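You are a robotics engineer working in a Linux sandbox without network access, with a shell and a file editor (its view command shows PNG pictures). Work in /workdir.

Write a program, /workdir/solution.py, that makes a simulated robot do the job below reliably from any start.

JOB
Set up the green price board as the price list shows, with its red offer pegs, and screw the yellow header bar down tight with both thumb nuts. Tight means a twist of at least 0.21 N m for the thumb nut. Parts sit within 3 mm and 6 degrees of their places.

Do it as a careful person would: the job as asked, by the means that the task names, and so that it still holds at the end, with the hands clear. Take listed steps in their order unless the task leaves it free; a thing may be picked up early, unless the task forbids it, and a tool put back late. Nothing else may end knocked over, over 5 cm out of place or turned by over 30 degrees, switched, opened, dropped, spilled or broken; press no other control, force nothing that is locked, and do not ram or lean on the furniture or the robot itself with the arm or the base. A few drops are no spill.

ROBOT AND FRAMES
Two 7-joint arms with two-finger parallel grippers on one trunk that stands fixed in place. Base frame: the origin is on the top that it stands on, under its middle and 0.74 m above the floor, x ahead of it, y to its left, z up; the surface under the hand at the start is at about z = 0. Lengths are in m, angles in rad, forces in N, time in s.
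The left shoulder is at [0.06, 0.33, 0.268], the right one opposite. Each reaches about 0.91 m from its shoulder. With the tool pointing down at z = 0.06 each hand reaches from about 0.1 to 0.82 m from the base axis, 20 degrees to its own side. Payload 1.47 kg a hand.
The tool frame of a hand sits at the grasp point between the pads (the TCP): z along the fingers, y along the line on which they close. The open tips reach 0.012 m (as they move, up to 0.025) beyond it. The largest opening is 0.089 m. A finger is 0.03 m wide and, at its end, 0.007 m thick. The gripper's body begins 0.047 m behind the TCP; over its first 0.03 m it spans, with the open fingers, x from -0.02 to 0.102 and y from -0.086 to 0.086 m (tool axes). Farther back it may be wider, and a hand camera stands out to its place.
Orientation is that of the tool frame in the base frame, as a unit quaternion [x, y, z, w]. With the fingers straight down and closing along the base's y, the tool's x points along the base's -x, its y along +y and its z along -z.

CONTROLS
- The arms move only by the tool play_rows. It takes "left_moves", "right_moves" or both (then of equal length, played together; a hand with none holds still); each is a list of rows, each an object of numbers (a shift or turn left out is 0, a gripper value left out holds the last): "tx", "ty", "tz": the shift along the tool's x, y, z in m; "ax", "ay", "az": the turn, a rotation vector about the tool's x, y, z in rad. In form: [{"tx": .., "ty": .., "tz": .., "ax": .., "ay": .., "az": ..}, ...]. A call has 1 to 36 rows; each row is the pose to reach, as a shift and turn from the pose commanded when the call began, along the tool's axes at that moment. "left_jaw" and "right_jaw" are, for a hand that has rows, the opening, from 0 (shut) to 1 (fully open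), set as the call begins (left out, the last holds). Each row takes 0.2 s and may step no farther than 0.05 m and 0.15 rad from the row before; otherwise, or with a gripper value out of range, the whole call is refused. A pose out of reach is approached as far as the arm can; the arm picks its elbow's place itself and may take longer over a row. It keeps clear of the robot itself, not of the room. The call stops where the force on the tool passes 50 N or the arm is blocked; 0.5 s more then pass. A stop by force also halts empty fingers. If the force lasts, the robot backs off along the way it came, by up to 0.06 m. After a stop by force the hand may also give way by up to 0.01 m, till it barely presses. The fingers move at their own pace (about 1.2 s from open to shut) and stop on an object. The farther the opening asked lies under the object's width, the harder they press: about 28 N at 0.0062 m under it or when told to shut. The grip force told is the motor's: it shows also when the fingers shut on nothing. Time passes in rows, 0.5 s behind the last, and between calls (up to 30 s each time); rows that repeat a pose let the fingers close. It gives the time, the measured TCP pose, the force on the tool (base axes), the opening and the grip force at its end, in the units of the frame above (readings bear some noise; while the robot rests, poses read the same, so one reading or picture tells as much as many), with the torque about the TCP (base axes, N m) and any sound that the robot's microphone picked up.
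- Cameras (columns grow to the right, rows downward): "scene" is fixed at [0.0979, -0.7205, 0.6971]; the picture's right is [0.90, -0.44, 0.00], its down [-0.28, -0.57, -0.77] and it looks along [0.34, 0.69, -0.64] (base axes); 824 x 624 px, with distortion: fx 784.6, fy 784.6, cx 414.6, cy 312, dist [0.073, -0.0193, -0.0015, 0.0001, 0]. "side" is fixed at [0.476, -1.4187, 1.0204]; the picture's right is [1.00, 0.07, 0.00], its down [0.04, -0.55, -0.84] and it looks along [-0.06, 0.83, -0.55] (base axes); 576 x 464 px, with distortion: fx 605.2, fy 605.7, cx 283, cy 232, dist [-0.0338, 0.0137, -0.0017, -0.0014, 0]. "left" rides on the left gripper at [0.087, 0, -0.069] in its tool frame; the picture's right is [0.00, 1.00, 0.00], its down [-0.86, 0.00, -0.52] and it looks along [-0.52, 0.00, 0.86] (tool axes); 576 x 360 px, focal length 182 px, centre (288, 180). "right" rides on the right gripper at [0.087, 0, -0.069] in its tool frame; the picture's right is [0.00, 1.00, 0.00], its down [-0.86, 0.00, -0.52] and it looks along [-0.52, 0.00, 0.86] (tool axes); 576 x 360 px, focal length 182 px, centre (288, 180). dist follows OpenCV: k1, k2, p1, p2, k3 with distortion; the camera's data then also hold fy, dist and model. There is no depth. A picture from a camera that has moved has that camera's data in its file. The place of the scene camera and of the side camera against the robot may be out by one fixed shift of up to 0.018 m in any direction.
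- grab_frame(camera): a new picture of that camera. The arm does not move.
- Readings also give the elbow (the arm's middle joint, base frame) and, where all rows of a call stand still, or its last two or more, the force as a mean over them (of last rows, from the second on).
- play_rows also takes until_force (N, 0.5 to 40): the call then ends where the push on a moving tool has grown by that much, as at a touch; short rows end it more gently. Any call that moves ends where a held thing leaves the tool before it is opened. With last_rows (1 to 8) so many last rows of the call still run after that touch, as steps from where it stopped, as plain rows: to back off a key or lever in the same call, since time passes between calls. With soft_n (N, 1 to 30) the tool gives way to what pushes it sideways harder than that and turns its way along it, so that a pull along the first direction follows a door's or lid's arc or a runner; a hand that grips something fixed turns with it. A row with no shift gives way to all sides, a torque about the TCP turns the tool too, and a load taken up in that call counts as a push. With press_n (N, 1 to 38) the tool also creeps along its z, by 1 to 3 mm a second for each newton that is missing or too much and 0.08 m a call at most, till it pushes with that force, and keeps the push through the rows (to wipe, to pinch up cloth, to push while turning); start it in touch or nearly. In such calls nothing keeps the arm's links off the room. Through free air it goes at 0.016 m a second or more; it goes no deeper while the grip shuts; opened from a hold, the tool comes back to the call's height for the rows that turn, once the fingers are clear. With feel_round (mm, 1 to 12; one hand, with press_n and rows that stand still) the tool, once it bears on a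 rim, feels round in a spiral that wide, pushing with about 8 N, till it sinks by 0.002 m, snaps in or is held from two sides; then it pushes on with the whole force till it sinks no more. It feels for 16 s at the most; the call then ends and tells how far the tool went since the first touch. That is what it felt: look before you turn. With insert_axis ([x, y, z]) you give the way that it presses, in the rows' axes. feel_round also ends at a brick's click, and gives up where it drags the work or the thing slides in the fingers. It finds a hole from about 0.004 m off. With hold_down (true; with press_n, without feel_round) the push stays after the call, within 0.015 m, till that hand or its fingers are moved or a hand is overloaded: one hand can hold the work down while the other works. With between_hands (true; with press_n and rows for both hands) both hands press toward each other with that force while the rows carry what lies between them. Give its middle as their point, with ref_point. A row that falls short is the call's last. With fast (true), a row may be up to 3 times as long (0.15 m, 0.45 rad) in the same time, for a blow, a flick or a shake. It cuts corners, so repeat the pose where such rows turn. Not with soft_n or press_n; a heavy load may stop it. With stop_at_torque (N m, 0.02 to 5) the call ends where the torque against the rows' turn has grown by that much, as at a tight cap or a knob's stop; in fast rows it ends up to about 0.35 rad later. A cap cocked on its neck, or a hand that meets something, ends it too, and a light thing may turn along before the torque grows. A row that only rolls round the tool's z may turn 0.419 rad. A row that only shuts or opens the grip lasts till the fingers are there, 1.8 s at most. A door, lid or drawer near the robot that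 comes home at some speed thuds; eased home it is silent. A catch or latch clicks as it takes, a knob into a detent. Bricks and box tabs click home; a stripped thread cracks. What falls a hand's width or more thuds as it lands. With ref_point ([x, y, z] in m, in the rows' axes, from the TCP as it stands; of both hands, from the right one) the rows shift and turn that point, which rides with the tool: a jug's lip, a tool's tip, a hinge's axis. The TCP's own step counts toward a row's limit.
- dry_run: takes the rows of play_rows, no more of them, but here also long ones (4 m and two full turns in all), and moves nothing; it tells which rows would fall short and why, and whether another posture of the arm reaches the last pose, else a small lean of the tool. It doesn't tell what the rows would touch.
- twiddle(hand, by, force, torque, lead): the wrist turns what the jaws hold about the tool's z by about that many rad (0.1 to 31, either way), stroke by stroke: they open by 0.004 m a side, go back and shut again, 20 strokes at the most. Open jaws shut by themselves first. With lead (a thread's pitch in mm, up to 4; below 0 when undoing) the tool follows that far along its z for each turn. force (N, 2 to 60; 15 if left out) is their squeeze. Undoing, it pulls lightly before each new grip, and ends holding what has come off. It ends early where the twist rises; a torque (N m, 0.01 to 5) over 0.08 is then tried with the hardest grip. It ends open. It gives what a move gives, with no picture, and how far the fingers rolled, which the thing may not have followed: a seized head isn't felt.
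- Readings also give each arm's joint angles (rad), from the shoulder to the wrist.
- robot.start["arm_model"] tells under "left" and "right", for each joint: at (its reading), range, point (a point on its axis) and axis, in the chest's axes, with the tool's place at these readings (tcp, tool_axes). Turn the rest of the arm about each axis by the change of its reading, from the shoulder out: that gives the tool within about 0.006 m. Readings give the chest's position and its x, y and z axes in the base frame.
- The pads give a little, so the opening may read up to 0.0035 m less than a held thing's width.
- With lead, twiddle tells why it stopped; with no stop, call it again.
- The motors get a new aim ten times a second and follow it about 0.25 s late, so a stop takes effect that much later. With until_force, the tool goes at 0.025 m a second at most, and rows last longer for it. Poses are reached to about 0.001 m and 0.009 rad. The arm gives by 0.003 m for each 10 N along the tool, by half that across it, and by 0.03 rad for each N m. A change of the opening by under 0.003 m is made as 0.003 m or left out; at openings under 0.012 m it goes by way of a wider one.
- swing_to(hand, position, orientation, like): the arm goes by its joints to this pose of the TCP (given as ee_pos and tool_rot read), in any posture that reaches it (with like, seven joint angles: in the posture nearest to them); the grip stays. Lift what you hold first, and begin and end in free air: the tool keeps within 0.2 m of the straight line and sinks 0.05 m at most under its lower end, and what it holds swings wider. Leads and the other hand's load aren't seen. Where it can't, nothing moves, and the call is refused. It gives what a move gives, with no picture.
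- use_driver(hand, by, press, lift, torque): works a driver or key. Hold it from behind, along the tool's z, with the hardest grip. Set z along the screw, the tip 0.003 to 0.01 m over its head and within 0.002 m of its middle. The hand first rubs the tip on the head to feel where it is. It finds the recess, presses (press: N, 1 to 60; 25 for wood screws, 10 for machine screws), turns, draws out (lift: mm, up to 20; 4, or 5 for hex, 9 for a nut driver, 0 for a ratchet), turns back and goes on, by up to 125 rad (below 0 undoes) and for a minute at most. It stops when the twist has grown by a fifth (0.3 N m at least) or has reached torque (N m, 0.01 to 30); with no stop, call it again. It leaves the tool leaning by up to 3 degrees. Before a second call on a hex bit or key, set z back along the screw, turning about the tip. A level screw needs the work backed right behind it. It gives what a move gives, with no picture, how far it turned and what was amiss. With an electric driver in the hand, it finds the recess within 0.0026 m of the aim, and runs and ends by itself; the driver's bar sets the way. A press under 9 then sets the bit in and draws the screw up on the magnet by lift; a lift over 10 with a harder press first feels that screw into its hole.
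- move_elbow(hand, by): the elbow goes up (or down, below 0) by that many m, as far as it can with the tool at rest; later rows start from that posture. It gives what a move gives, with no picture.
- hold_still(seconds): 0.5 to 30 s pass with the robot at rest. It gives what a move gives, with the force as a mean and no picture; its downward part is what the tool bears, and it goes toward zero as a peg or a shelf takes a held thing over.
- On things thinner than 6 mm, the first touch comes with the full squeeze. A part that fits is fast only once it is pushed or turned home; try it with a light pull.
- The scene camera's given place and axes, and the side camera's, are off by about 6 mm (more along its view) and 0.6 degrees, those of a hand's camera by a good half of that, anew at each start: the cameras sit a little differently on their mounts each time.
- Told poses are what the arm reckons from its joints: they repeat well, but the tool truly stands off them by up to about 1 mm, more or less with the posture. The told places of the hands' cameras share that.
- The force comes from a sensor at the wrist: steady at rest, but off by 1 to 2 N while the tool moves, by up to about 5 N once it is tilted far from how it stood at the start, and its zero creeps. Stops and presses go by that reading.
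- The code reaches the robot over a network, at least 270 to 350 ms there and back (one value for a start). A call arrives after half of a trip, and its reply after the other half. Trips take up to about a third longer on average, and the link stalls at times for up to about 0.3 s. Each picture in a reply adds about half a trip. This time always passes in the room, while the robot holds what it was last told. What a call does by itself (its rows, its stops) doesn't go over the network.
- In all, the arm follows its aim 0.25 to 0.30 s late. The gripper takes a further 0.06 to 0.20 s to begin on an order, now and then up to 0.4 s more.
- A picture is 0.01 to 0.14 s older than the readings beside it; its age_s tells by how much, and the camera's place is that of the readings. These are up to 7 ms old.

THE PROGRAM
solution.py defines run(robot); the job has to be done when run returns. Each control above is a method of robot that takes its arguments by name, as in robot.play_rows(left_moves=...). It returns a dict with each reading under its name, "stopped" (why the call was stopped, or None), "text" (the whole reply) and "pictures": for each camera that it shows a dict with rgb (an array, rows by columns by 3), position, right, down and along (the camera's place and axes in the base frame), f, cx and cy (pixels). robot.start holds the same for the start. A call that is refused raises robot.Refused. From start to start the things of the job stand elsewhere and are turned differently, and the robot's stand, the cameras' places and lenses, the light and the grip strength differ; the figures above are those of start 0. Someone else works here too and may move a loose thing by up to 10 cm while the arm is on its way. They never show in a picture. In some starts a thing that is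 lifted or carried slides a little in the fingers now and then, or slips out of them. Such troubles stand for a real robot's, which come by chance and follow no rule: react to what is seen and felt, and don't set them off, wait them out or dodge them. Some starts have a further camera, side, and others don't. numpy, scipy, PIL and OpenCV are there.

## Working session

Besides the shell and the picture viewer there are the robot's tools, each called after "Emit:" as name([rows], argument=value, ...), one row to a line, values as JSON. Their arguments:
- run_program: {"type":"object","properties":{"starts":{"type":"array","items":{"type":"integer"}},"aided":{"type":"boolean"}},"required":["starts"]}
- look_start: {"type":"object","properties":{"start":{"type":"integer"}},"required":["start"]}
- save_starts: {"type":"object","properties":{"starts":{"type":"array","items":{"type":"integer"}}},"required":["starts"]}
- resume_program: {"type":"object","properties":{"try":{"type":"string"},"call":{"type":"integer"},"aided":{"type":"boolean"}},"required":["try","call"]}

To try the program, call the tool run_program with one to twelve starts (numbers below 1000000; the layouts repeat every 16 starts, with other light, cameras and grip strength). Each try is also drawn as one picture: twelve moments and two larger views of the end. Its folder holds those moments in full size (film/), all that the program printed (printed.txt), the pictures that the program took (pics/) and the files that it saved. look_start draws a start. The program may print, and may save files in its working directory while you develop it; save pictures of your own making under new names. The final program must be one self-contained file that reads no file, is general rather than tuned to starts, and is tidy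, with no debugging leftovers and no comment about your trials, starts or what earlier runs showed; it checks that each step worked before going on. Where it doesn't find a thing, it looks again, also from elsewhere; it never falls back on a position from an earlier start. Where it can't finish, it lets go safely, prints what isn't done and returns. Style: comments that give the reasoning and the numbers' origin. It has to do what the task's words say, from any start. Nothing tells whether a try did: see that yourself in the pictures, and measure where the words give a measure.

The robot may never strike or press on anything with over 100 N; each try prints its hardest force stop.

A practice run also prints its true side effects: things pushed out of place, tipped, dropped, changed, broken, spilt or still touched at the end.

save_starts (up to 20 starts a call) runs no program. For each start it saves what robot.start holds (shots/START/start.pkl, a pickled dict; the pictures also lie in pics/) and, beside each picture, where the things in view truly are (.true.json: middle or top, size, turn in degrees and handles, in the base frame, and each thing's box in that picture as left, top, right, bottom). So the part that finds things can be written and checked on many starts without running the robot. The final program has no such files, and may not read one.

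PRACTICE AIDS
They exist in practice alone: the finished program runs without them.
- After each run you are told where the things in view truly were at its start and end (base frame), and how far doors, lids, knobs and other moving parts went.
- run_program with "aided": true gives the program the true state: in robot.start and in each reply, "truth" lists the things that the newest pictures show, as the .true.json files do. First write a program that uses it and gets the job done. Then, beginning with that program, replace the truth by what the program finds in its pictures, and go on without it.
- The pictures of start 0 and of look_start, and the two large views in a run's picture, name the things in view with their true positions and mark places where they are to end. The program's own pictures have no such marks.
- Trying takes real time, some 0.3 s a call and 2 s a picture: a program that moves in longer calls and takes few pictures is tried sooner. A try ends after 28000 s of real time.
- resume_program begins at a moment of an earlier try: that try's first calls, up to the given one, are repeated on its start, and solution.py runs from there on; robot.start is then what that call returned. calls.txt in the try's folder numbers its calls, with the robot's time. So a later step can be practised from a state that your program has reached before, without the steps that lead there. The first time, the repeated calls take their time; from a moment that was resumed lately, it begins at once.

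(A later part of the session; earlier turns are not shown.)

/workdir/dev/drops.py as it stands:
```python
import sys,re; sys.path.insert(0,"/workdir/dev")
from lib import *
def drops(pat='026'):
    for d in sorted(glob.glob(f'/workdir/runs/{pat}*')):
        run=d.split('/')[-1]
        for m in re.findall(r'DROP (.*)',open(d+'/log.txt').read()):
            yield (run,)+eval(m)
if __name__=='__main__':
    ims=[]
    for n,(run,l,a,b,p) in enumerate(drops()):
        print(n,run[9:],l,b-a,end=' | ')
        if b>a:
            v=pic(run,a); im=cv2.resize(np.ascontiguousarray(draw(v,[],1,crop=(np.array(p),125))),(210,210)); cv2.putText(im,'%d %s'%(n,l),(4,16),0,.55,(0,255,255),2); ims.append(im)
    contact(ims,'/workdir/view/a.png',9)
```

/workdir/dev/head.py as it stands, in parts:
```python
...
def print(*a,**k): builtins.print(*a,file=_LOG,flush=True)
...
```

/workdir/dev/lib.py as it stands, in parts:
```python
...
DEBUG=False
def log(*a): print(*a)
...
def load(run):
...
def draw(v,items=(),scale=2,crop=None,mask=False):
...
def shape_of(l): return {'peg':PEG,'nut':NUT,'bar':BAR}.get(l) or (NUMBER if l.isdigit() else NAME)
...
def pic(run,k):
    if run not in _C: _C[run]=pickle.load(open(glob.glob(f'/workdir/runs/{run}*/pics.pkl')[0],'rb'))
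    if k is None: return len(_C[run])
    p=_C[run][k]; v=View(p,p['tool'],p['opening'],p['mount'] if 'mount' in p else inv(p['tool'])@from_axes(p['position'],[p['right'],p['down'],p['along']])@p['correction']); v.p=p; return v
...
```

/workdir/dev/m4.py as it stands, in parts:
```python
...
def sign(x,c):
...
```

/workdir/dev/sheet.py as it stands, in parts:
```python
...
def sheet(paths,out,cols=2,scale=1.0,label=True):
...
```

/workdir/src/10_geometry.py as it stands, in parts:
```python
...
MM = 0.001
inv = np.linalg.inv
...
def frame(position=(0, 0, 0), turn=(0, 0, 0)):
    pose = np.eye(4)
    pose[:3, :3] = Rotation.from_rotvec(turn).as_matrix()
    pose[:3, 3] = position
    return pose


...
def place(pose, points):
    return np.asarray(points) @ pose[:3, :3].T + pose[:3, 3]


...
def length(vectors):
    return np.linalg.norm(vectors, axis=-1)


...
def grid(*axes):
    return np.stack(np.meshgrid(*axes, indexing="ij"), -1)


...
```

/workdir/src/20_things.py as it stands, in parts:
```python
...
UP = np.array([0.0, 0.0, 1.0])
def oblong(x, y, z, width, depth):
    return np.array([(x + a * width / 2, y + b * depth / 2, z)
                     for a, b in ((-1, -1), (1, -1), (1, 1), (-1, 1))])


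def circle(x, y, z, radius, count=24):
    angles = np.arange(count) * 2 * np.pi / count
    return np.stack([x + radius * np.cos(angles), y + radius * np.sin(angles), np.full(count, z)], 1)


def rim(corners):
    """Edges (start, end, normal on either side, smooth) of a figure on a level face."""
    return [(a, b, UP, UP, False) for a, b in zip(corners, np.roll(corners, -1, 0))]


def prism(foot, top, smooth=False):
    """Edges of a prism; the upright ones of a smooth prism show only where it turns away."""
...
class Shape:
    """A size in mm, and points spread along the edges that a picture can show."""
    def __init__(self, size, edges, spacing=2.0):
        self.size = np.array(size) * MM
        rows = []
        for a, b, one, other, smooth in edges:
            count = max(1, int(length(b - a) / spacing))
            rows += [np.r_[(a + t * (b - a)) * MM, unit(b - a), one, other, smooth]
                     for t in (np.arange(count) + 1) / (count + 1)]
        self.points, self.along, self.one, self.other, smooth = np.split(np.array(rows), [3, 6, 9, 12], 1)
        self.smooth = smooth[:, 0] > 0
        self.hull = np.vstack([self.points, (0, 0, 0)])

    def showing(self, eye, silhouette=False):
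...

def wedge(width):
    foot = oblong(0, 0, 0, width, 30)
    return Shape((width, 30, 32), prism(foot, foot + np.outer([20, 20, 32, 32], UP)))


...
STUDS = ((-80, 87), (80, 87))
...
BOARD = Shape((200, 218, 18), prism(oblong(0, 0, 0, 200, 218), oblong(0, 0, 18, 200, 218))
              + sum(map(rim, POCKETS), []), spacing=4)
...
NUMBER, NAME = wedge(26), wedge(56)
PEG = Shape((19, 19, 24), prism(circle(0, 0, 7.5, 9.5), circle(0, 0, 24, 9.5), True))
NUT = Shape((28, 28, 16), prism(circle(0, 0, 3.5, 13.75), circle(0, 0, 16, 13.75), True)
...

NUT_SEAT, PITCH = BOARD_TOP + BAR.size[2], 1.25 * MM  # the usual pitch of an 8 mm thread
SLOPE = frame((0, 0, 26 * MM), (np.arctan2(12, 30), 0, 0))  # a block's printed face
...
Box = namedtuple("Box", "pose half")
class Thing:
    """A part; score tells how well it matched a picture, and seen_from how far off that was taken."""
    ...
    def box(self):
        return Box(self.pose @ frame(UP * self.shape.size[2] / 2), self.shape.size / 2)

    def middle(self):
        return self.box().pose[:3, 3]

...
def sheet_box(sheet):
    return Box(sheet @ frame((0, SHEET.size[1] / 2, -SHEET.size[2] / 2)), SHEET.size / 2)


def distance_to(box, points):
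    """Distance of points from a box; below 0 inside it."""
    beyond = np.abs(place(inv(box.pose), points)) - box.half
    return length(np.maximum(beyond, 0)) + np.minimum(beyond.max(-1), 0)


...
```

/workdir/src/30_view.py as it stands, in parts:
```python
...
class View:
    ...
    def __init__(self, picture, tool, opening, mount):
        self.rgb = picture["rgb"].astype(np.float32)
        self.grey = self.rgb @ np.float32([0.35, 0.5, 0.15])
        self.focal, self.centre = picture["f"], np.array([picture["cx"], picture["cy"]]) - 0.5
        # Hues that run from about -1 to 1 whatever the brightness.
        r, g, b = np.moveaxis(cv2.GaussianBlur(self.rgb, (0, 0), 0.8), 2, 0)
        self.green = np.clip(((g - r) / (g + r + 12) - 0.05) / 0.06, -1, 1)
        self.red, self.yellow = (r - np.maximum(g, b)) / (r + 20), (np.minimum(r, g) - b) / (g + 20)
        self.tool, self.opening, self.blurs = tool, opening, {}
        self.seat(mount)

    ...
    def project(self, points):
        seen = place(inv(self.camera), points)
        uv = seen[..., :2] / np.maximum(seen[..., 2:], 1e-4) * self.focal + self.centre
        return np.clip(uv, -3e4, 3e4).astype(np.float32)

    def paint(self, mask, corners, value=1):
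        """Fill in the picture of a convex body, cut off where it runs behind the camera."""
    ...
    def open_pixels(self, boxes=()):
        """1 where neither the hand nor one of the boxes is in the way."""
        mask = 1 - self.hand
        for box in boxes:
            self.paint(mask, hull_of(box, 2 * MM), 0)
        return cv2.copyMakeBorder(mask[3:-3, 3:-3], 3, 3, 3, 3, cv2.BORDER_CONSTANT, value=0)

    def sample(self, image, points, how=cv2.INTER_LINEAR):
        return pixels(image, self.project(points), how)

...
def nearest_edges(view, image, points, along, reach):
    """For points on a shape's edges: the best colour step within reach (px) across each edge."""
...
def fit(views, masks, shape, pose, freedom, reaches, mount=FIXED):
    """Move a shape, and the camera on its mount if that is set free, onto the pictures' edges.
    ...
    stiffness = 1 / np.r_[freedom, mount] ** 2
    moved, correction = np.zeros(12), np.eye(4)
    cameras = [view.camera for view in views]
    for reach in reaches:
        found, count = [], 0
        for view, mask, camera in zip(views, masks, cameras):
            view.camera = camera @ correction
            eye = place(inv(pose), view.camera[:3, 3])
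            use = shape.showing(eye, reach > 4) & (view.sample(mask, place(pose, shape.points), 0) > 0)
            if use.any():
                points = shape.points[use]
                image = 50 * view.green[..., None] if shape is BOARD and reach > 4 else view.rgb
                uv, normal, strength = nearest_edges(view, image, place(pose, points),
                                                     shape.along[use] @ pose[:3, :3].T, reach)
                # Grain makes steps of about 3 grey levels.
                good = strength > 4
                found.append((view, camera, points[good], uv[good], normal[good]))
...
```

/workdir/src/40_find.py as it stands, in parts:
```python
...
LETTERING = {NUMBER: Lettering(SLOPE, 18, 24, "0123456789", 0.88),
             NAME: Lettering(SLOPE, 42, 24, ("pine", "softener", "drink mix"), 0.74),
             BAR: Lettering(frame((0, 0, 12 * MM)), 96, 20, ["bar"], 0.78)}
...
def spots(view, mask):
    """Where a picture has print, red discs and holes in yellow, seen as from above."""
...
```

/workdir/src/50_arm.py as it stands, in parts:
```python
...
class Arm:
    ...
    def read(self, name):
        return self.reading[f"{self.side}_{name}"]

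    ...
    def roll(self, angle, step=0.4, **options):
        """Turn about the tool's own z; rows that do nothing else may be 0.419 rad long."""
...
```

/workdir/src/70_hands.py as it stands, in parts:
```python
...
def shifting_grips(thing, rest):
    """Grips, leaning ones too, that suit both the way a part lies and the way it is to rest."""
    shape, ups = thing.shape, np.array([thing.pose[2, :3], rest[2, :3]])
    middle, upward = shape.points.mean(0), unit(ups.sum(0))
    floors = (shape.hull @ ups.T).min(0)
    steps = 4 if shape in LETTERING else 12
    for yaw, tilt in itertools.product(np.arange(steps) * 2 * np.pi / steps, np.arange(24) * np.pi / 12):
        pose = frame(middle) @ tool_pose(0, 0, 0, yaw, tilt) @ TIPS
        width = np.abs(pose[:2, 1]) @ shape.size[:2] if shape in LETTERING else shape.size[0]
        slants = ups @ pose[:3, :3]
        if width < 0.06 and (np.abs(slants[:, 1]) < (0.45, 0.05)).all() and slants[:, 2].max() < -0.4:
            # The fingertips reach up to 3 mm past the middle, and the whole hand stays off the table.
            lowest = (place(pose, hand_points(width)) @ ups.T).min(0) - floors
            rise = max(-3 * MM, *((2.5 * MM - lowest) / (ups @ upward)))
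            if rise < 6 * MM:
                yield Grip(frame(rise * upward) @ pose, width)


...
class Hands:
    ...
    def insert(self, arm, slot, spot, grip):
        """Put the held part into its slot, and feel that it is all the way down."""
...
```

View /workdir/view/a.png

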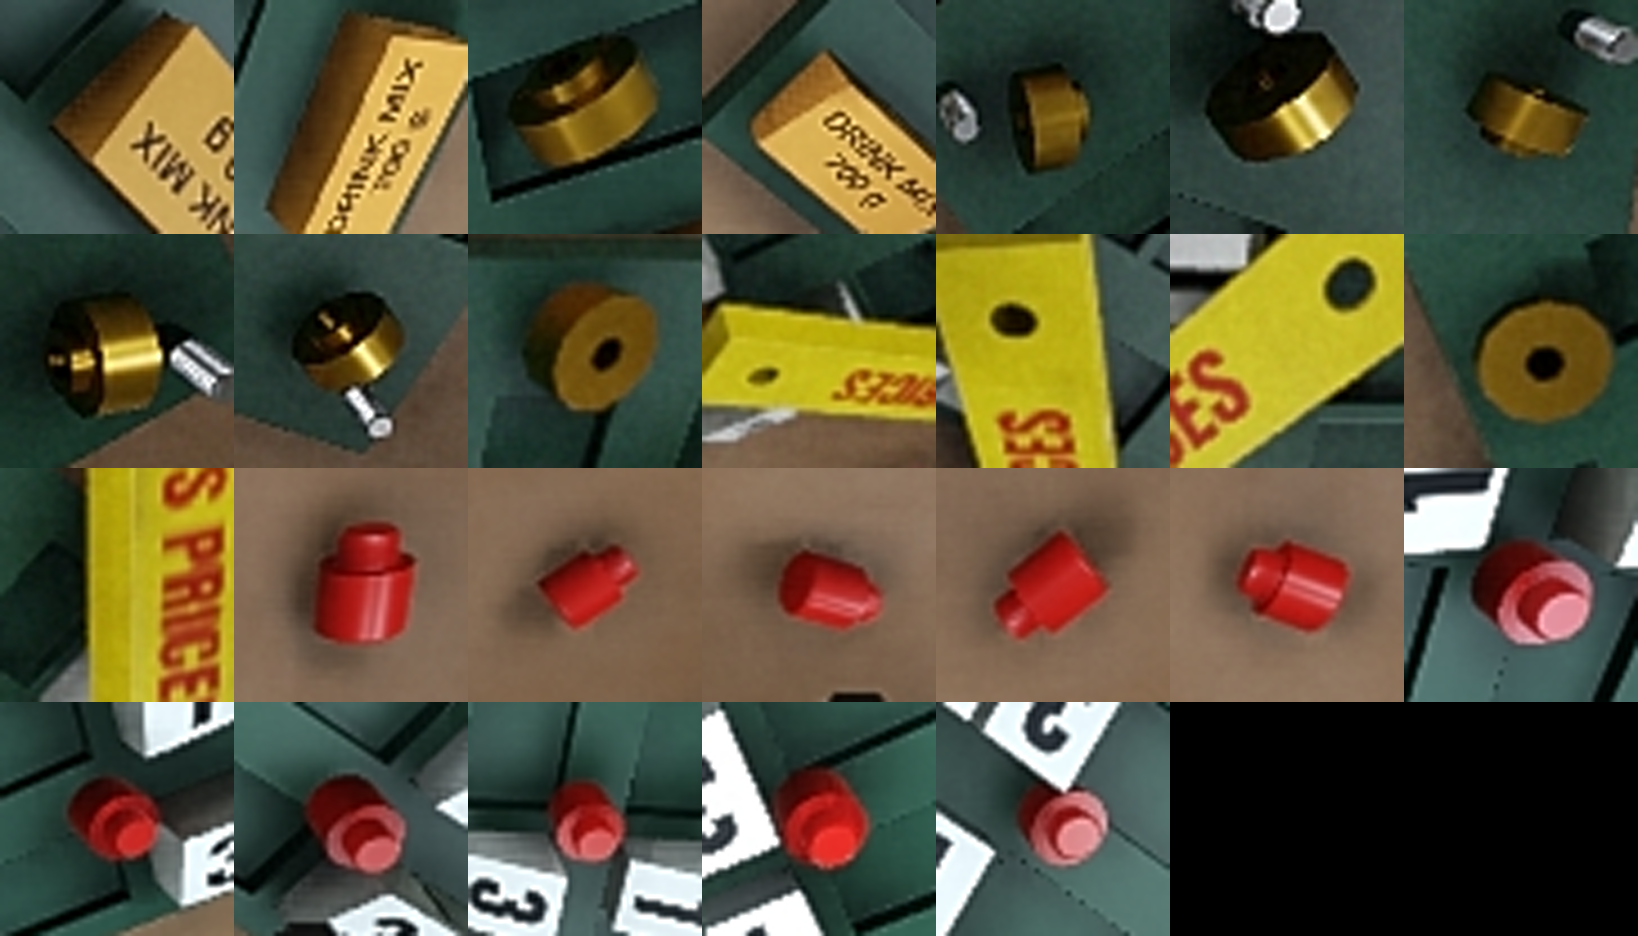

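```bash
cd /workdir && python - <<'E'
p='src/20_things.py'; s=open(p).read()
s=s.replace('''def rim(corners):
    """Edges (start, end, normal on either side, smooth) of a figure on a level face."""
    return [(a, b, UP, UP, False) for a, b in zip(corners, np.roll(corners, -1, 0))]
''','''def rim(corners, normal=UP):
    """Edges (start, end, normal on either side, smooth) of a figure on a level face."""
    return [(a, b, normal, normal, False) for a, b in zip(corners, np.roll(corners, -1, 0))]
''')
s=s.replace('''def wedge(width):''','''class Knob(Shape):
    """A round head on a thinner stem, which the head hides from above."""

    def __init__(self, width, height, stem_width, stem_height, marks=()):
        self.radius, self.neck = width / 2 * MM, stem_height * MM
        head = prism(circle(0, 0, stem_height, width / 2), circle(0, 0, height, width / 2), True)
        stem = prism(*(circle(0, 0, z, stem_width / 2, 12) for z in (0, stem_height)), True)
        super().__init__((width, width, height), head + stem[1::3] + stem[2::3] + list(marks))

    def showing(self, eye, silhouette=False):
        rays, below = eye - self.points, self.neck - self.points[:, 2]
        crossing = self.points + rays * (below / np.maximum(rays[:, 2], 1e-6))[:, None]
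        return super().showing(eye, silhouette) & ((below < 1e-6) | (length(crossing[:, :2]) > self.radius))


def wedge(width):''')
a=s.index('PEG = Shape'); b=s.index('NUT_SEAT, PITCH')
s=s[:a]+'''PEG = Knob(19, 24, 11.5, 8)
NUT = Knob(27.5, 16, 15, 5, rim(circle(0, 0, 16, 4.2, 12)) + rim(circle(0, 0, 0, 4.2, 12), -UP))
BAR = Shape((196, 30, 12), prism(oblong(0, 0, 0, 196, 30), oblong(0, 0, 12, 196, 30))
            + sum((rim(circle(x, 0, 12, 4.6, 16)) + rim(circle(x, 0, 0, 4.6, 16), -UP) for x, _ in STUDS), []), spacing=3)

'''+s[b:]
s=s.replace("self.hull = np.vstack([self.points, (0, 0, 0)])\n","self.middle = UP * self.size[2] / 2\n").replace("shape.hull","shape.points")
s=s.replace("Box(self.pose @ frame(UP * self.shape.size[2] / 2)","Box(self.pose @ frame(self.shape.middle)")
open(p,'w').write(s)
p='src/70_hands.py'; s=open(p).read(); s=s.replace("shape.hull","shape.points"); open(p,'w').write(s)
p='src/30_view.py'; s=open(p).read()
s=s.replace('''        self.tool, self.opening, self.blurs''','''        self.tint = np.log(np.dstack([r + 6, g + 6]) / np.dstack([g + 6, b + 6]))
        self.tool, self.opening, self.blurs''')
open(p,'w').write(s)
E
cat > src/45_fallen.py <<'E'


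# --------------------------------------------------------------------------------------
# Finding a part that has fallen, and may lie any way round and on top of others
# --------------------------------------------------------------------------------------

# log(red / green) and log(green / blue), less those of the table; for vivid things, their paler spots.
TINTS = {"table": (0, 0), "board": (-0.6, -0.09), "number": (-0.19, -0.2), "pine": (-0.14, 0.03),
         "softener": (0, -0.5), "drink mix": (0.2, 0.5), "peg": (0.7, -0.08), "nut": (0.05, 1.0), "bar": (0.05, 1.0)}
LOOK_ALIKES = ({"nut", "bar", "drink mix"}, {"bar", "peg"})  # brass in the shade, and red print
ANY_WAY = (0.005,) * 3 + (0.15,) * 3


def evidence(view, table, label, things, sheet):
    """1 where a picture has a part's colour, -1 where it has another, 0 where known things interfere."""
    def kind(name):
        return name if name in TINTS else "number"

    alike = {kind(label)}.union(*(group for group in LOOK_ALIKES if label in group))
    misses = {name: length(view.tint - table - tint) for name, tint in TINTS.items()}
    others = np.min([miss for name, miss in misses.items() if name not in alike], 0)
    signs = np.clip((others - misses[kind(label)]) / 0.06, -1, 1).astype(np.float32)
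    signs = cv2.morphologyEx(signs, cv2.MORPH_CLOSE, np.ones((4, 4), np.uint8))
    for thing in things:
        covered = np.zeros(signs.shape, np.uint8)
        view.paint(covered, place(thing.pose, thing.shape.points))
        covered = cv2.dilate(covered, np.ones((3, 3), np.uint8)) > 0
        signs[covered] = np.maximum(signs[covered], 0) * (kind(thing.label) not in alike)
    return signs * view.open_pixels([sheet_box(sheet)])


def likely_poses(shape, filled, point, count=16):
    """Unlike poses near a point that keep a shape within the space that the pictures allow."""
    chance, cell = np.random.default_rng(0), 2 * MM
    steps = np.arange(-1, 1, cell / (shape.size[0] + 0.02)) * (shape.size[0] + 0.02)
    heights = np.arange(-0.01, 0.1, cell)
    volume = ndimage.gaussian_filter(filled(grid(point[0] + steps, point[1] + steps, heights)), 0.8)
    origin = np.array([point[0] + steps[0], point[1] + steps[0], heights[0]])
    probes = shape.points[chance.permutation(len(shape.points))[:60]] - shape.middle
    probes -= MM * np.sign(probes)

    def merit(turns, middles):
        cells = (probes @ turns.as_matrix().transpose(0, 2, 1) + middles[:, None] - origin) / cell
        values = ndimage.map_coordinates(volume, np.moveaxis(cells, 2, 0), order=0, cval=-1)
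        # Of two poses that fit alike, the lower one is the likelier.
        return values.mean(1) - 3 * middles[:, 2]

    turns = Rotation.from_quat(chance.normal(size=(30000, 4)))
    middles = point + chance.normal(size=(30000, 3)) * (0.2 * shape.size[0], 0.2 * shape.size[0], 4 * MM)
    best = np.argsort(-merit(turns, middles))[:200]
    turns, middles = turns[best], middles[best]
    for spread in np.geomspace(4 * MM, 0.7 * MM, 8):
        parents = np.repeat(np.arange(200), 40)
        nudges = chance.normal(size=(len(parents), 6)) * spread * (np.arange(len(parents)) % 40 > 0)[:, None]
        turns = turns[parents] * Rotation.from_rotvec(nudges[:, 3:] / (length(shape.size) - shape.size) / 1.2)
        middles = middles[parents] + nudges[:, :3]
        merits = merit(turns, middles).reshape(200, 40)
        best = np.arange(200) * 40 + merits.argmax(1)
        turns, middles = turns[best], middles[best]
    poses, axes = [], slice(0 if shape in LETTERING else 2, 3)
    for k in np.argsort(-merits.max(1)):
        pose = frame(middles[k], turns[k].as_rotvec()) @ frame(-shape.middle)
        if len(poses) < count and all(np.abs(pose - other)[:3, axes].max() > 0.3 for other in poses):
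            poses.append(pose)
    return poses


def half_turns(shape, pose):
    """The poses in which a shape takes up nearly the same space."""
    turns = Rotation.create_group("O" if shape is NUMBER else "D4" if shape is NAME else "D2", "X")
    return [pose @ frame(shape.middle, turn) @ frame(-shape.middle) for turn in turns.as_rotvec()]


def find_fallen(views, tables, lost, things, board, sheet, point):
    """A lost part within 25 cm of a point, with a score for how sure that is; or None.

    Colour tells which space it may take up in all pictures at once, and its edges tell the rest.
    """
    maps = [evidence(view, table, lost.label, things, sheet) for view, table in zip(views, tables)]
    solids = [Thing(None, Shape((200, 218, 11), rim(oblong(0, 0, 0, 9, 9))), board).box()] + [thing.box() for thing in things]

    def filled(points):
        signs = np.array([view.sample(signs, points, 0) for view, signs in zip(views, maps)])
        share = (signs.sum(0) + np.minimum(signs, 0).sum(0)) / np.maximum(np.abs(signs).sum(0), 3)
        taken = points[..., 2] < -MM
        for box in solids:
            if distance_to(box, points.reshape(-1, 3)[::97]).min() < 0.02:
                taken |= distance_to(box, points) < -3 * MM
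        return np.where(taken, -1, np.maximum(share, -1))

    steps = np.arange(-0.25, 0.25, 4 * MM)
    points = grid(point[0] + steps, point[1] + steps, np.arange(2 * MM, 0.075, 4 * MM))
    bulk = ndimage.gaussian_filter(np.maximum(filled(points), 0), 1.6, mode="constant")
    peaks = (bulk == ndimage.maximum_filter(bulk, int(lost.shape.size[0] / 3 / MM))) & (bulk > 0.2)
    masks, found = [view.open_pixels([sheet_box(sheet)]) for view in views], []

    def settle(pose):
        match = fit(views, masks, lost.shape, pose, ANY_WAY, (4, 3, 2, 1.2))
        inner = place(match.pose, lost.shape.middle + 0.8 * (lost.shape.points - lost.shape.middle))
        score = match.support + 0.3 * filled(inner).mean()
        if DEBUG: DEBUG(match, score)  #DBG
        return Thing(lost.label, lost.shape, match.pose, score)

    for peak in points[peaks][np.argsort(-bulk[peaks])[:3]]:
        best = max(map(settle, likely_poses(lost.shape, filled, peak)), key=lambda each: each.score)
        found += [best] + list(map(settle, half_turns(lost.shape, best.pose)))
        if best.score > 1:
            break
    return max(found, key=lambda each: each.score, default=None)
E
cat > dev/t_fall.py <<'E'
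import sys; sys.path.insert(0,"/workdir/dev")
from drops import *
import lib
D=list(drops()); sel=[int(a) for a in sys.argv[2:]]; part=int(sys.argv[1]); ims=[]; 
import os
cache=pickle.load(open('/workdir/view/fallen.pkl','rb')) if os.path.exists('/workdir/view/fallen.pkl') else {}
out={}
def table_of(v):
    B=v.p['board']; m=v.open_pixels([sheet_box(v.p['sheet']),Thing('',BOARD,B).box()])
    rings=place(B,np.vstack([circle(0,0,0,r,60) for r in (0.16,0.2,0.25)])); rings=rings[v.sample(m,rings,0)>0]
    return np.median(v.sample(v.tint,rings),0)
for n,(run,l,a,b,p) in enumerate(D):
    if b-a<2 or (sel and n not in sel) or (not sel and int(run[-2:])%2!=part): continue
    vs=[pic(run,k) for k in range(a,b)]; P=vs[0].p; B=P['board']
    things=[Thing(x,shape_of(x),T) for x,T in P['loose']]+[Thing(x,shape_of(x),B@T) for x,T in P['mounted']]
    things+=[Thing(D[m][1],shape_of(D[m][1]),{**cache,**out}[m][0]) for m in range(n) if D[m][0]==run and m in {**cache,**out} and {**cache,**out}[m][1]>0.7]
    alls=[]; lib.DEBUG=lambda m,s: alls.append((s,m))
    t=time.time(); f=find_fallen(vs,[table_of(v) for v in vs],Thing(l,shape_of(l),None),things,B,P['sheet'],np.array(p)); t=time.time()-t
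    if f is None: print(n,l,'none'); continue
    ax=slice(0 if f.shape in LETTERING else 2,3)
    second=max([s for s,m in alls if np.abs(m.pose-f.pose)[:3,ax].max()>0.3]+[0]); sup=max(alls,key=lambda e:e[0])[1].support
    low=place(f.pose,f.shape.points)[:,2].min()
    print(n,l,len(vs),'%.2f (%.2f) 2nd %.2f'%(f.score,sup,second),(f.middle()*1000).round(),'up',f.pose[2,:3].round(2),'low %.1f'%(low*1000),'off %.0f'%(length(f.middle()[:2]-p[:2])*1000),'%.0fs'%t,flush=True); out[n]=(f.pose,f.score)
    c=sorted(vs,key=lambda v:length(v.eye-f.middle())+(v.sample(v.open_pixels(),f.middle(),0)==0))[:2]
    im=np.hstack([cv2.resize(np.ascontiguousarray(draw(v,[(f.shape,f.pose)],3,crop=(f.middle(),90 if l!='bar' else 260))),(156,156)) for v in c]); cv2.putText(im,'%d %.2f'%(n,f.score),(4,16),0,.55,(0,255,255),2); ims.append(im)
pickle.dump((out,ims),open(f'/workdir/view/fall{part}.pkl','wb'))
E
cat > dev/fall_all.sh <<'E'
cd /workdir; export OMP_NUM_THREADS=1 OPENBLAS_NUM_THREADS=1
python dev/t_fall.py 0 > view/f0.txt 2>&1 & python dev/t_fall.py 1 > view/f1.txt 2>&1; wait; sort -n view/f0.txt view/f1.txt
python - <<'P'
import sys,pickle; sys.path.insert(0,'/workdir/dev')
from sheet import sheet
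o={};ims={}
for k in (0,1):
    a,b=pickle.load(open(f'/workdir/view/fall{k}.pkl','rb')); o.update(a); ims.update(zip(a,b))
pickle.dump(o,open('/workdir/view/fallen.pkl','wb')); sheet([ims[k] for k in sorted(ims)],'/workdir/view/a.png',6)
P
E
time bash dev/fall_all.sh
```

```text
0 drink mix 4 0.80 (0.78) 2nd 0.78 [398.  59.  15.] up [-0.01 -0.99 -0.12] low -2.5 off 45 5s
1 nut 5 0.86 (0.57) 2nd 0.84 [296. 206.  33.] up [ 0.93 -0.05  0.37] low 19.2 off 30 6s
2 6 5 0.88 (0.84) 2nd 0.86 [382.  28.  12.] up [-0.01  0.93  0.37] low -7.4 off 33 11s
3 bar 6 1.24 (0.96) 2nd 1.24 [234. 132.  33.] up [-0.24  0.2   0.95] low 1.1 off 45 21s
4 peg 6 1.10 (0.86) 2nd 1.06 [315. -30.  13.] up [ 0.02 -0.   -1.  ] low 1.1 off 59 5s
5 nut 6 0.70 (0.56) 2nd 0.67 [322. 105.  31.] up [0.88 0.02 0.48] low 17.4 off 5 4s
6 8 6 1.06 (0.77) 2nd 0.91 [270.  72.  14.] up [ 1.    0.   -0.01] low 0.4 off 28 7s
7 peg 5 0.84 (0.56) 2nd 0.83 [243.  85.  14.] up [-0.    0.03 -1.  ] low 1.9 off 36 4s
8 nut 5 0.78 (0.51) 2nd 0.76 [ 530. -265.    9.] up [0.06 0.51 0.86] low -1.5 off 304 9s
9 3 4 1.19 (0.90) 2nd 1.04 [341.  47.  27.] up [-0.01  0.37 -0.93] low 18.0 off 55 5s
10 peg 4 1.02 (0.77) 2nd 0.97 [411. -67.  24.] up [-0.09  0.02  1.  ] low 11.9 off 22 4s
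11 6 3 1.10 (0.85) 2nd 0.95 [440. -68.  13.] up [1.   0.02 0.04] low -0.7 off 104 5s
12 peg 6 0.99 (0.79) 2nd 0.89 [269.  85.  23.] up [ 0.01 -0.01  1.  ] low 10.7 off 3 5s
13 drink mix 3 1.14 (0.87) 2nd 0.95 [439.  73.  15.] up [-0.01 -1.    0.  ] low -0.4 off 54 5s
14 nut 6 0.79 (0.55) 2nd 0.77 [247. -39.  24.] up [-0.98  0.2   0.1 ] low 9.7 off 27 5s
15 8 3 1.09 (0.84) 2nd 0.96 [434.  20.  13.] up [ 1.   -0.    0.03] low -0.1 off 40 6s
16 nut 2 0.52 (0.50) 2nd 0.50 [450.  71.  71.] up [-0.73  0.38 -0.57] low 54.9 off 9 4s
17 softener 3 1.20 (0.91) 2nd 1.03 [412. -22.   9.] up [ 0.01  0.38 -0.92] low -0.8 off 21 5s
18 0 4 0.72 (0.42) 2nd 0.70 [ 77. 283.  14.] up [-0.58  0.51 -0.64] low -2.9 off 267 13s
19 nut 5 1.05 (0.81) 2nd 0.92 [168. 292.   8.] up [ 0.    0.03 -1.  ] low -0.1 off 200 4s
20 bar 6 0.74 (0.56) 2nd 0.71 [319. 180.  22.] up [-0.    0.88 -0.47] low 5.3 off 26 20s
21 peg 6 1.00 (0.73) 2nd 0.84 [249. 142.  10.] up [-0.93 -0.37 -0.06] low -0.3 off 114 4s
22 softener 3 0.91 (0.73) 2nd 0.87 [454. -10.  23.] up [-0.19  0.31 -0.93] low 7.8 off 84 4s
23 8 5 1.11 (0.87) 2nd 0.96 [274. 129.  10.] up [ 0.    0.39 -0.92] low 0.2 off 76 7s
24 6 6 1.16 (0.86) 2nd 1.03 [143.  28.   9.] up [-0.01  0.38 -0.92] low -0.2 off 96 14s
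25 peg 5 1.16 (0.87) 2nd 0.88 [193. -68.  10.] up [ 0.98  0.19 -0.01] low 0.8 off 50 4s
26 drink mix 6 1.02 (0.87) 2nd 0.81 [ 307. -110.   16.] up [-0. -1.  0.] low 1.3 off 48 5s
27 nut 5 0.91 (0.64) 2nd 0.87 [235. 186.  15.] up [ 0.56  0.07 -0.83] low 0.6 off 169 5s
28 6 5 1.19 (0.89) 2nd 0.92 [360. 192.  16.] up [-0.   -1.    0.01] low 0.8 off 47 6s
29 bar 5 1.22 (0.97) 2nd 1.22 [183. -33.   6.] up [-0.  0.  1.] low 0.1 off 11 19s
30 nut 5 0.85 (0.57) 2nd 0.82 [257. 151.  12.] up [-0.58 -0.36 -0.73] low -2.9 off 153 4s
31 softener 5 0.87 (0.57) 2nd 0.85 [336.  31.  48.] up [-0.48 -0.45 -0.75] low 16.5 off 12 6s
33 peg 3 1.01 (0.71) 2nd 0.99 [397.  -9.   9.] up [-0.96  0.25 -0.15] low -1.7 off 63 4s
34 nut 5 0.96 (0.85) 2nd 0.68 [342. 204.  32.] up [ 0.99 -0.12 -0.01] low 18.7 off 18 5s
35 pine 6 1.05 (0.87) 2nd 0.87 [267. -37.  15.] up [0.   1.   0.02] low -0.6 off 44 6s
36 6 6 1.18 (0.89) 2nd 0.96 [287.  84.  34.] up [-0.    1.    0.02] low 18.5 off 26 14s
37 8 6 1.18 (0.90) 2nd 0.95 [351. -16.  16.] up [-0. -1.  0.] low 0.7 off 54 7s
38 peg 6 1.14 (0.88) 2nd 1.12 [287. -18.  23.] up [ 0.01 -0.02  1.  ] low 11.1 off 33 7s
39 nut 6 0.62 (0.46) 2nd 0.60 [315.  72.  12.] up [0.97 0.02 0.25] low -1.6 off 17 5s
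40 pine 6 1.07 (0.80) 2nd 0.86 [294. -50.  46.] up [-0.01 -0.36  0.93] low 25.2 off 8 11s
41 8 5 1.18 (0.90) 2nd 1.00 [354.  91.  16.] up [ 0.   -0.01  1.  ] low 0.0 off 93 6s
42 softener 6 1.21 (0.91) 2nd 0.94 [170. -68.  17.] up [-0.02  0.01  1.  ] low 0.4 off 89 6s
43 6 6 0.88 (0.59) 2nd 0.82 [ -7. 129.  42.] up [0.87 0.42 0.27] low 20.6 off 314 15s
44 8 6 1.14 (0.85) 2nd 0.93 [284.   2.  15.] up [ 0. -1.  0.] low 0.2 off 16 10s
45 peg 6 1.13 (0.84) 2nd 0.99 [ 110. -190.   11.] up [0.04 0.01 1.  ] low -1.4 off 246 5s
46 nut 4 0.84 (0.72) 2nd 0.81 [324.  46.  26.] up [-0.42  0.91 -0.01] low 11.9 off 35 4s
47 softener 4 1.24 (0.94) 2nd 0.96 [380. -93.  16.] up [0.   0.03 1.  ] low 0.0 off 78 5s
48 6 5 1.18 (0.88) 2nd 1.02 [302. 171.  32.] up [ 0.   -0.85  0.52] low 10.4 off 29 7s
49 0 4 0.90 (0.67) 2nd 0.88 [ 295. -304.   61.] up [-0.12 -0.01 -0.99] low 43.2 off 274 12s
50 nut 2 0.80 (0.60) 2nd 0.77 [  73. -131.   12.] up [-0.73  0.48  0.49] low -1.1 off 62 3s
real	3m6.747s
user	5m5.208s
sys	0m57.403s
```

View /workdir/view/a.png

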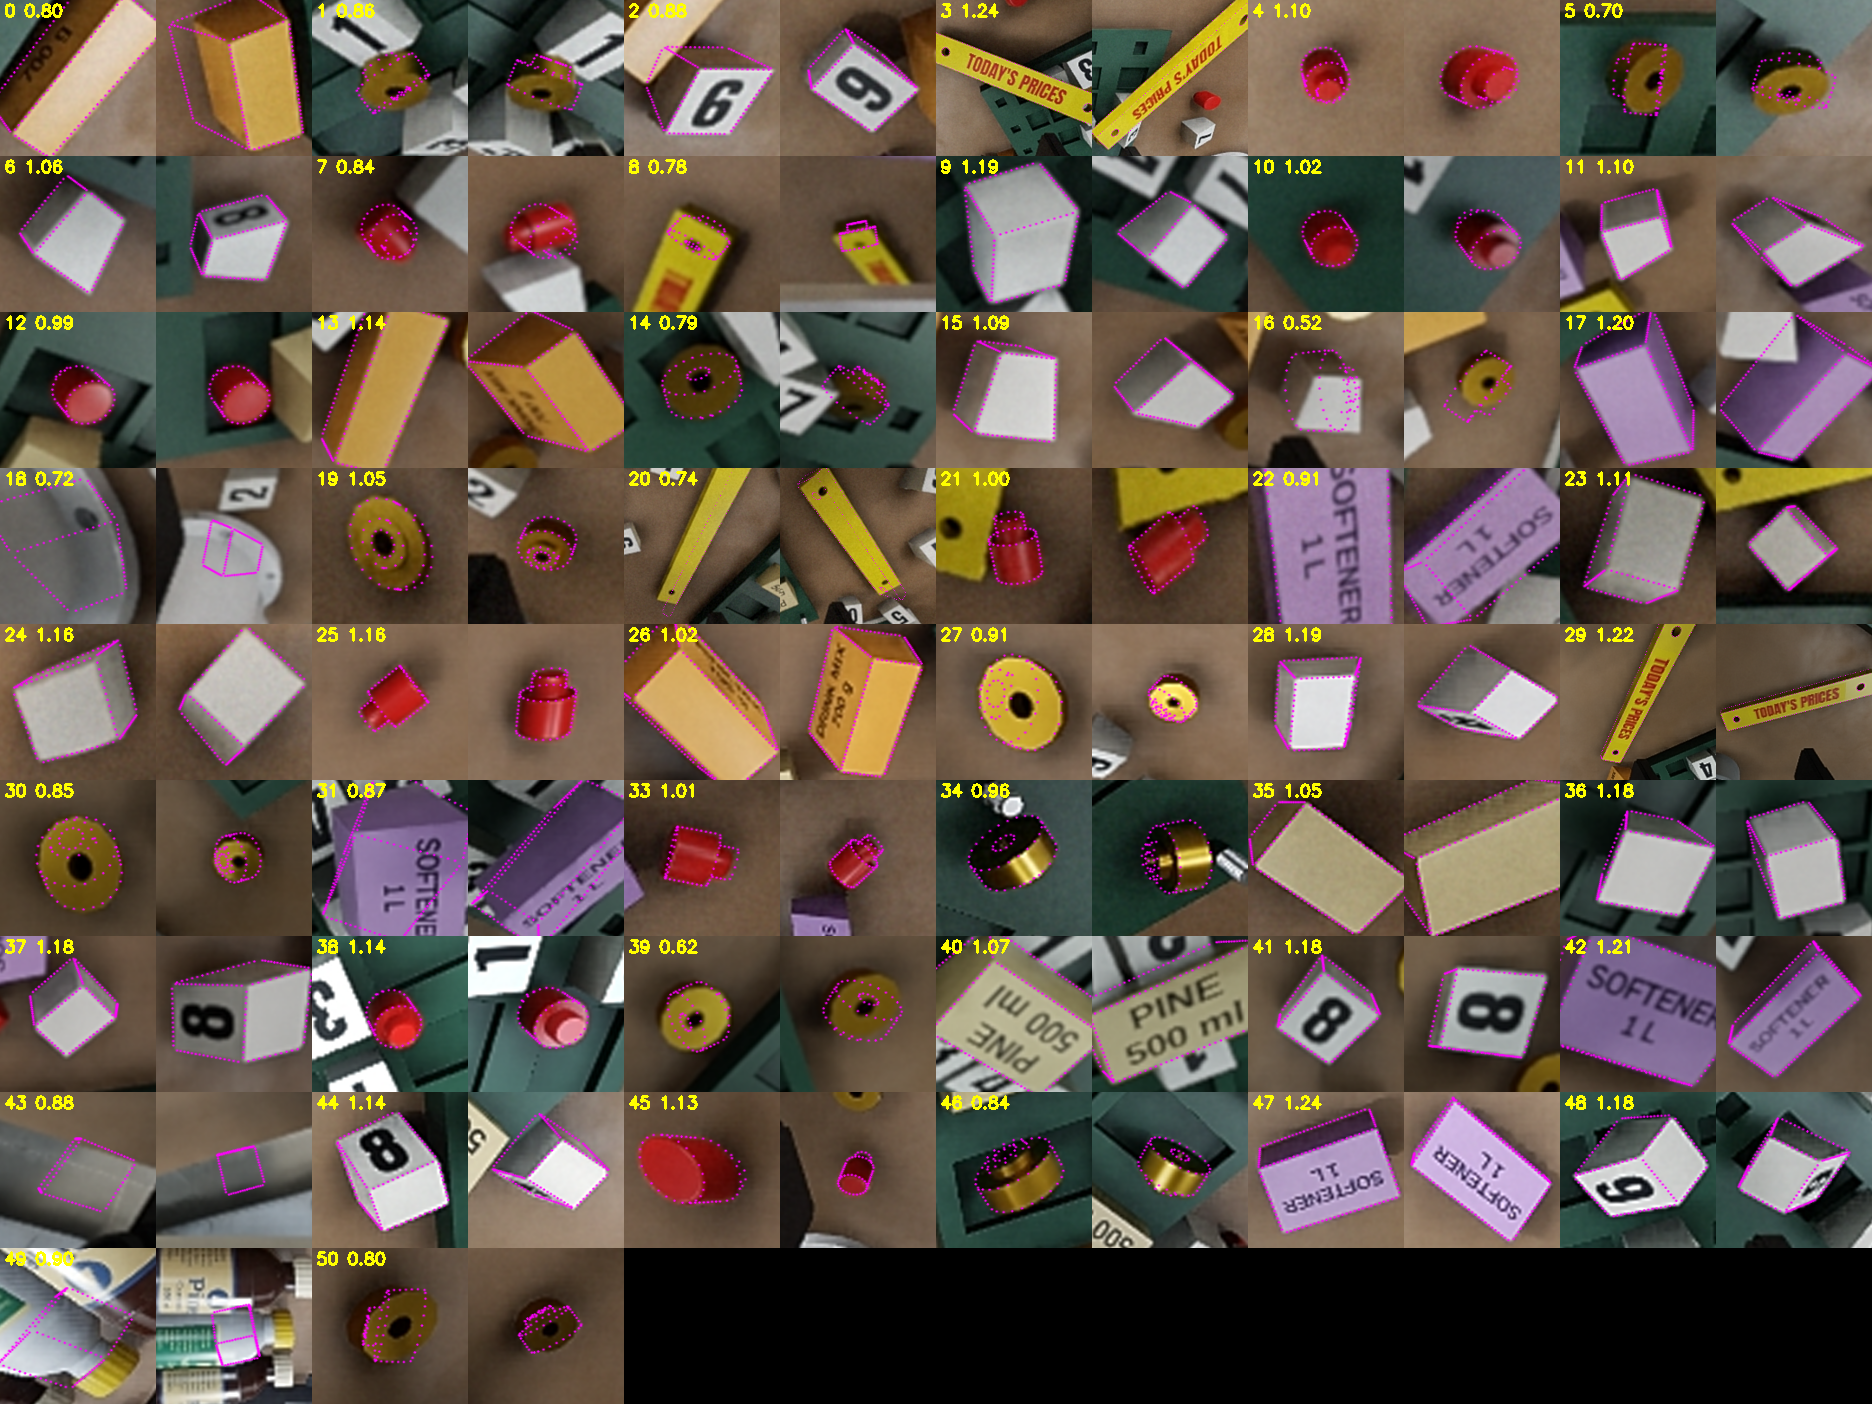

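```bash
cd /workdir && cat > dev/t_dims.py <<'E'
import sys; sys.path.insert(0,"/workdir/dev")
from drops import *
D=list(drops()); C=pickle.load(open('/workdir/view/fallen.pkl','rb'))
def cases(ns): 
    for n in ns:
        run,l,a,b,p=D[n]; vs=[pic(run,k) for k in range(a,b)]; yield vs,[v.open_pixels() for v in vs],C[n][0]
def cost(sh,cs):
    tot=0;cnt=0
    for vs,ms,T in cs:
        T=fit(vs,ms,sh,T,ANY_WAY,(2,1.5,1.2)).pose
        for v,m in zip(vs,ms):
            use=sh.showing(place(inv(T),v.eye))&(v.sample(m,place(T,sh.points),0)>0)
            if not use.any(): continue
            P=place(T,sh.points[use]); uv,nm,st=nearest_edges(v,v.rgb,P,sh.along[use]@T[:3,:3].T,1.5); e=np.abs(((uv-v.project(P))*nm).sum(1)); e[st<4]=1
            tot+=np.minimum(e,1).sum(); cnt+=len(e)
    return tot/cnt
for name,x,ns in (('peg',[19,24,11.5,8],(4,21,25,12)),('nut',[27.5,16,15,5],(19,34,46))):
    cs=list(cases(ns)); mk=lambda x:Knob(*x,(rim(circle(0,0,x[1],4.2,12))+rim(circle(0,0,0,4.2,12),-UP)) if name=='nut' else ())
    for it in range(2):
        for i in range(4):
            ds=np.array([-1,-.5,0,.5,1]); c=[cost(mk([a+d*(j==i) for j,a in enumerate(x)]),cs) for d in ds]; q=np.polyfit(ds,c,2); x[i]+=np.clip(-q[1]/2/q[0],-1,1) if q[0]>0 else ds[np.argmin(c)]
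        print(name,np.round(x,2),'%.3f'%cost(mk(x),cs))
E
python dev/t_dims.py
```

```text
peg [18.58 23.66 11.22  7.69] 0.396
peg [18.61 23.44 10.94  7.57] 0.397
nut [27.42 15.88 15.27  4.57] 0.399
nut [27.37 15.56 15.43  4.3 ] 0.380
```

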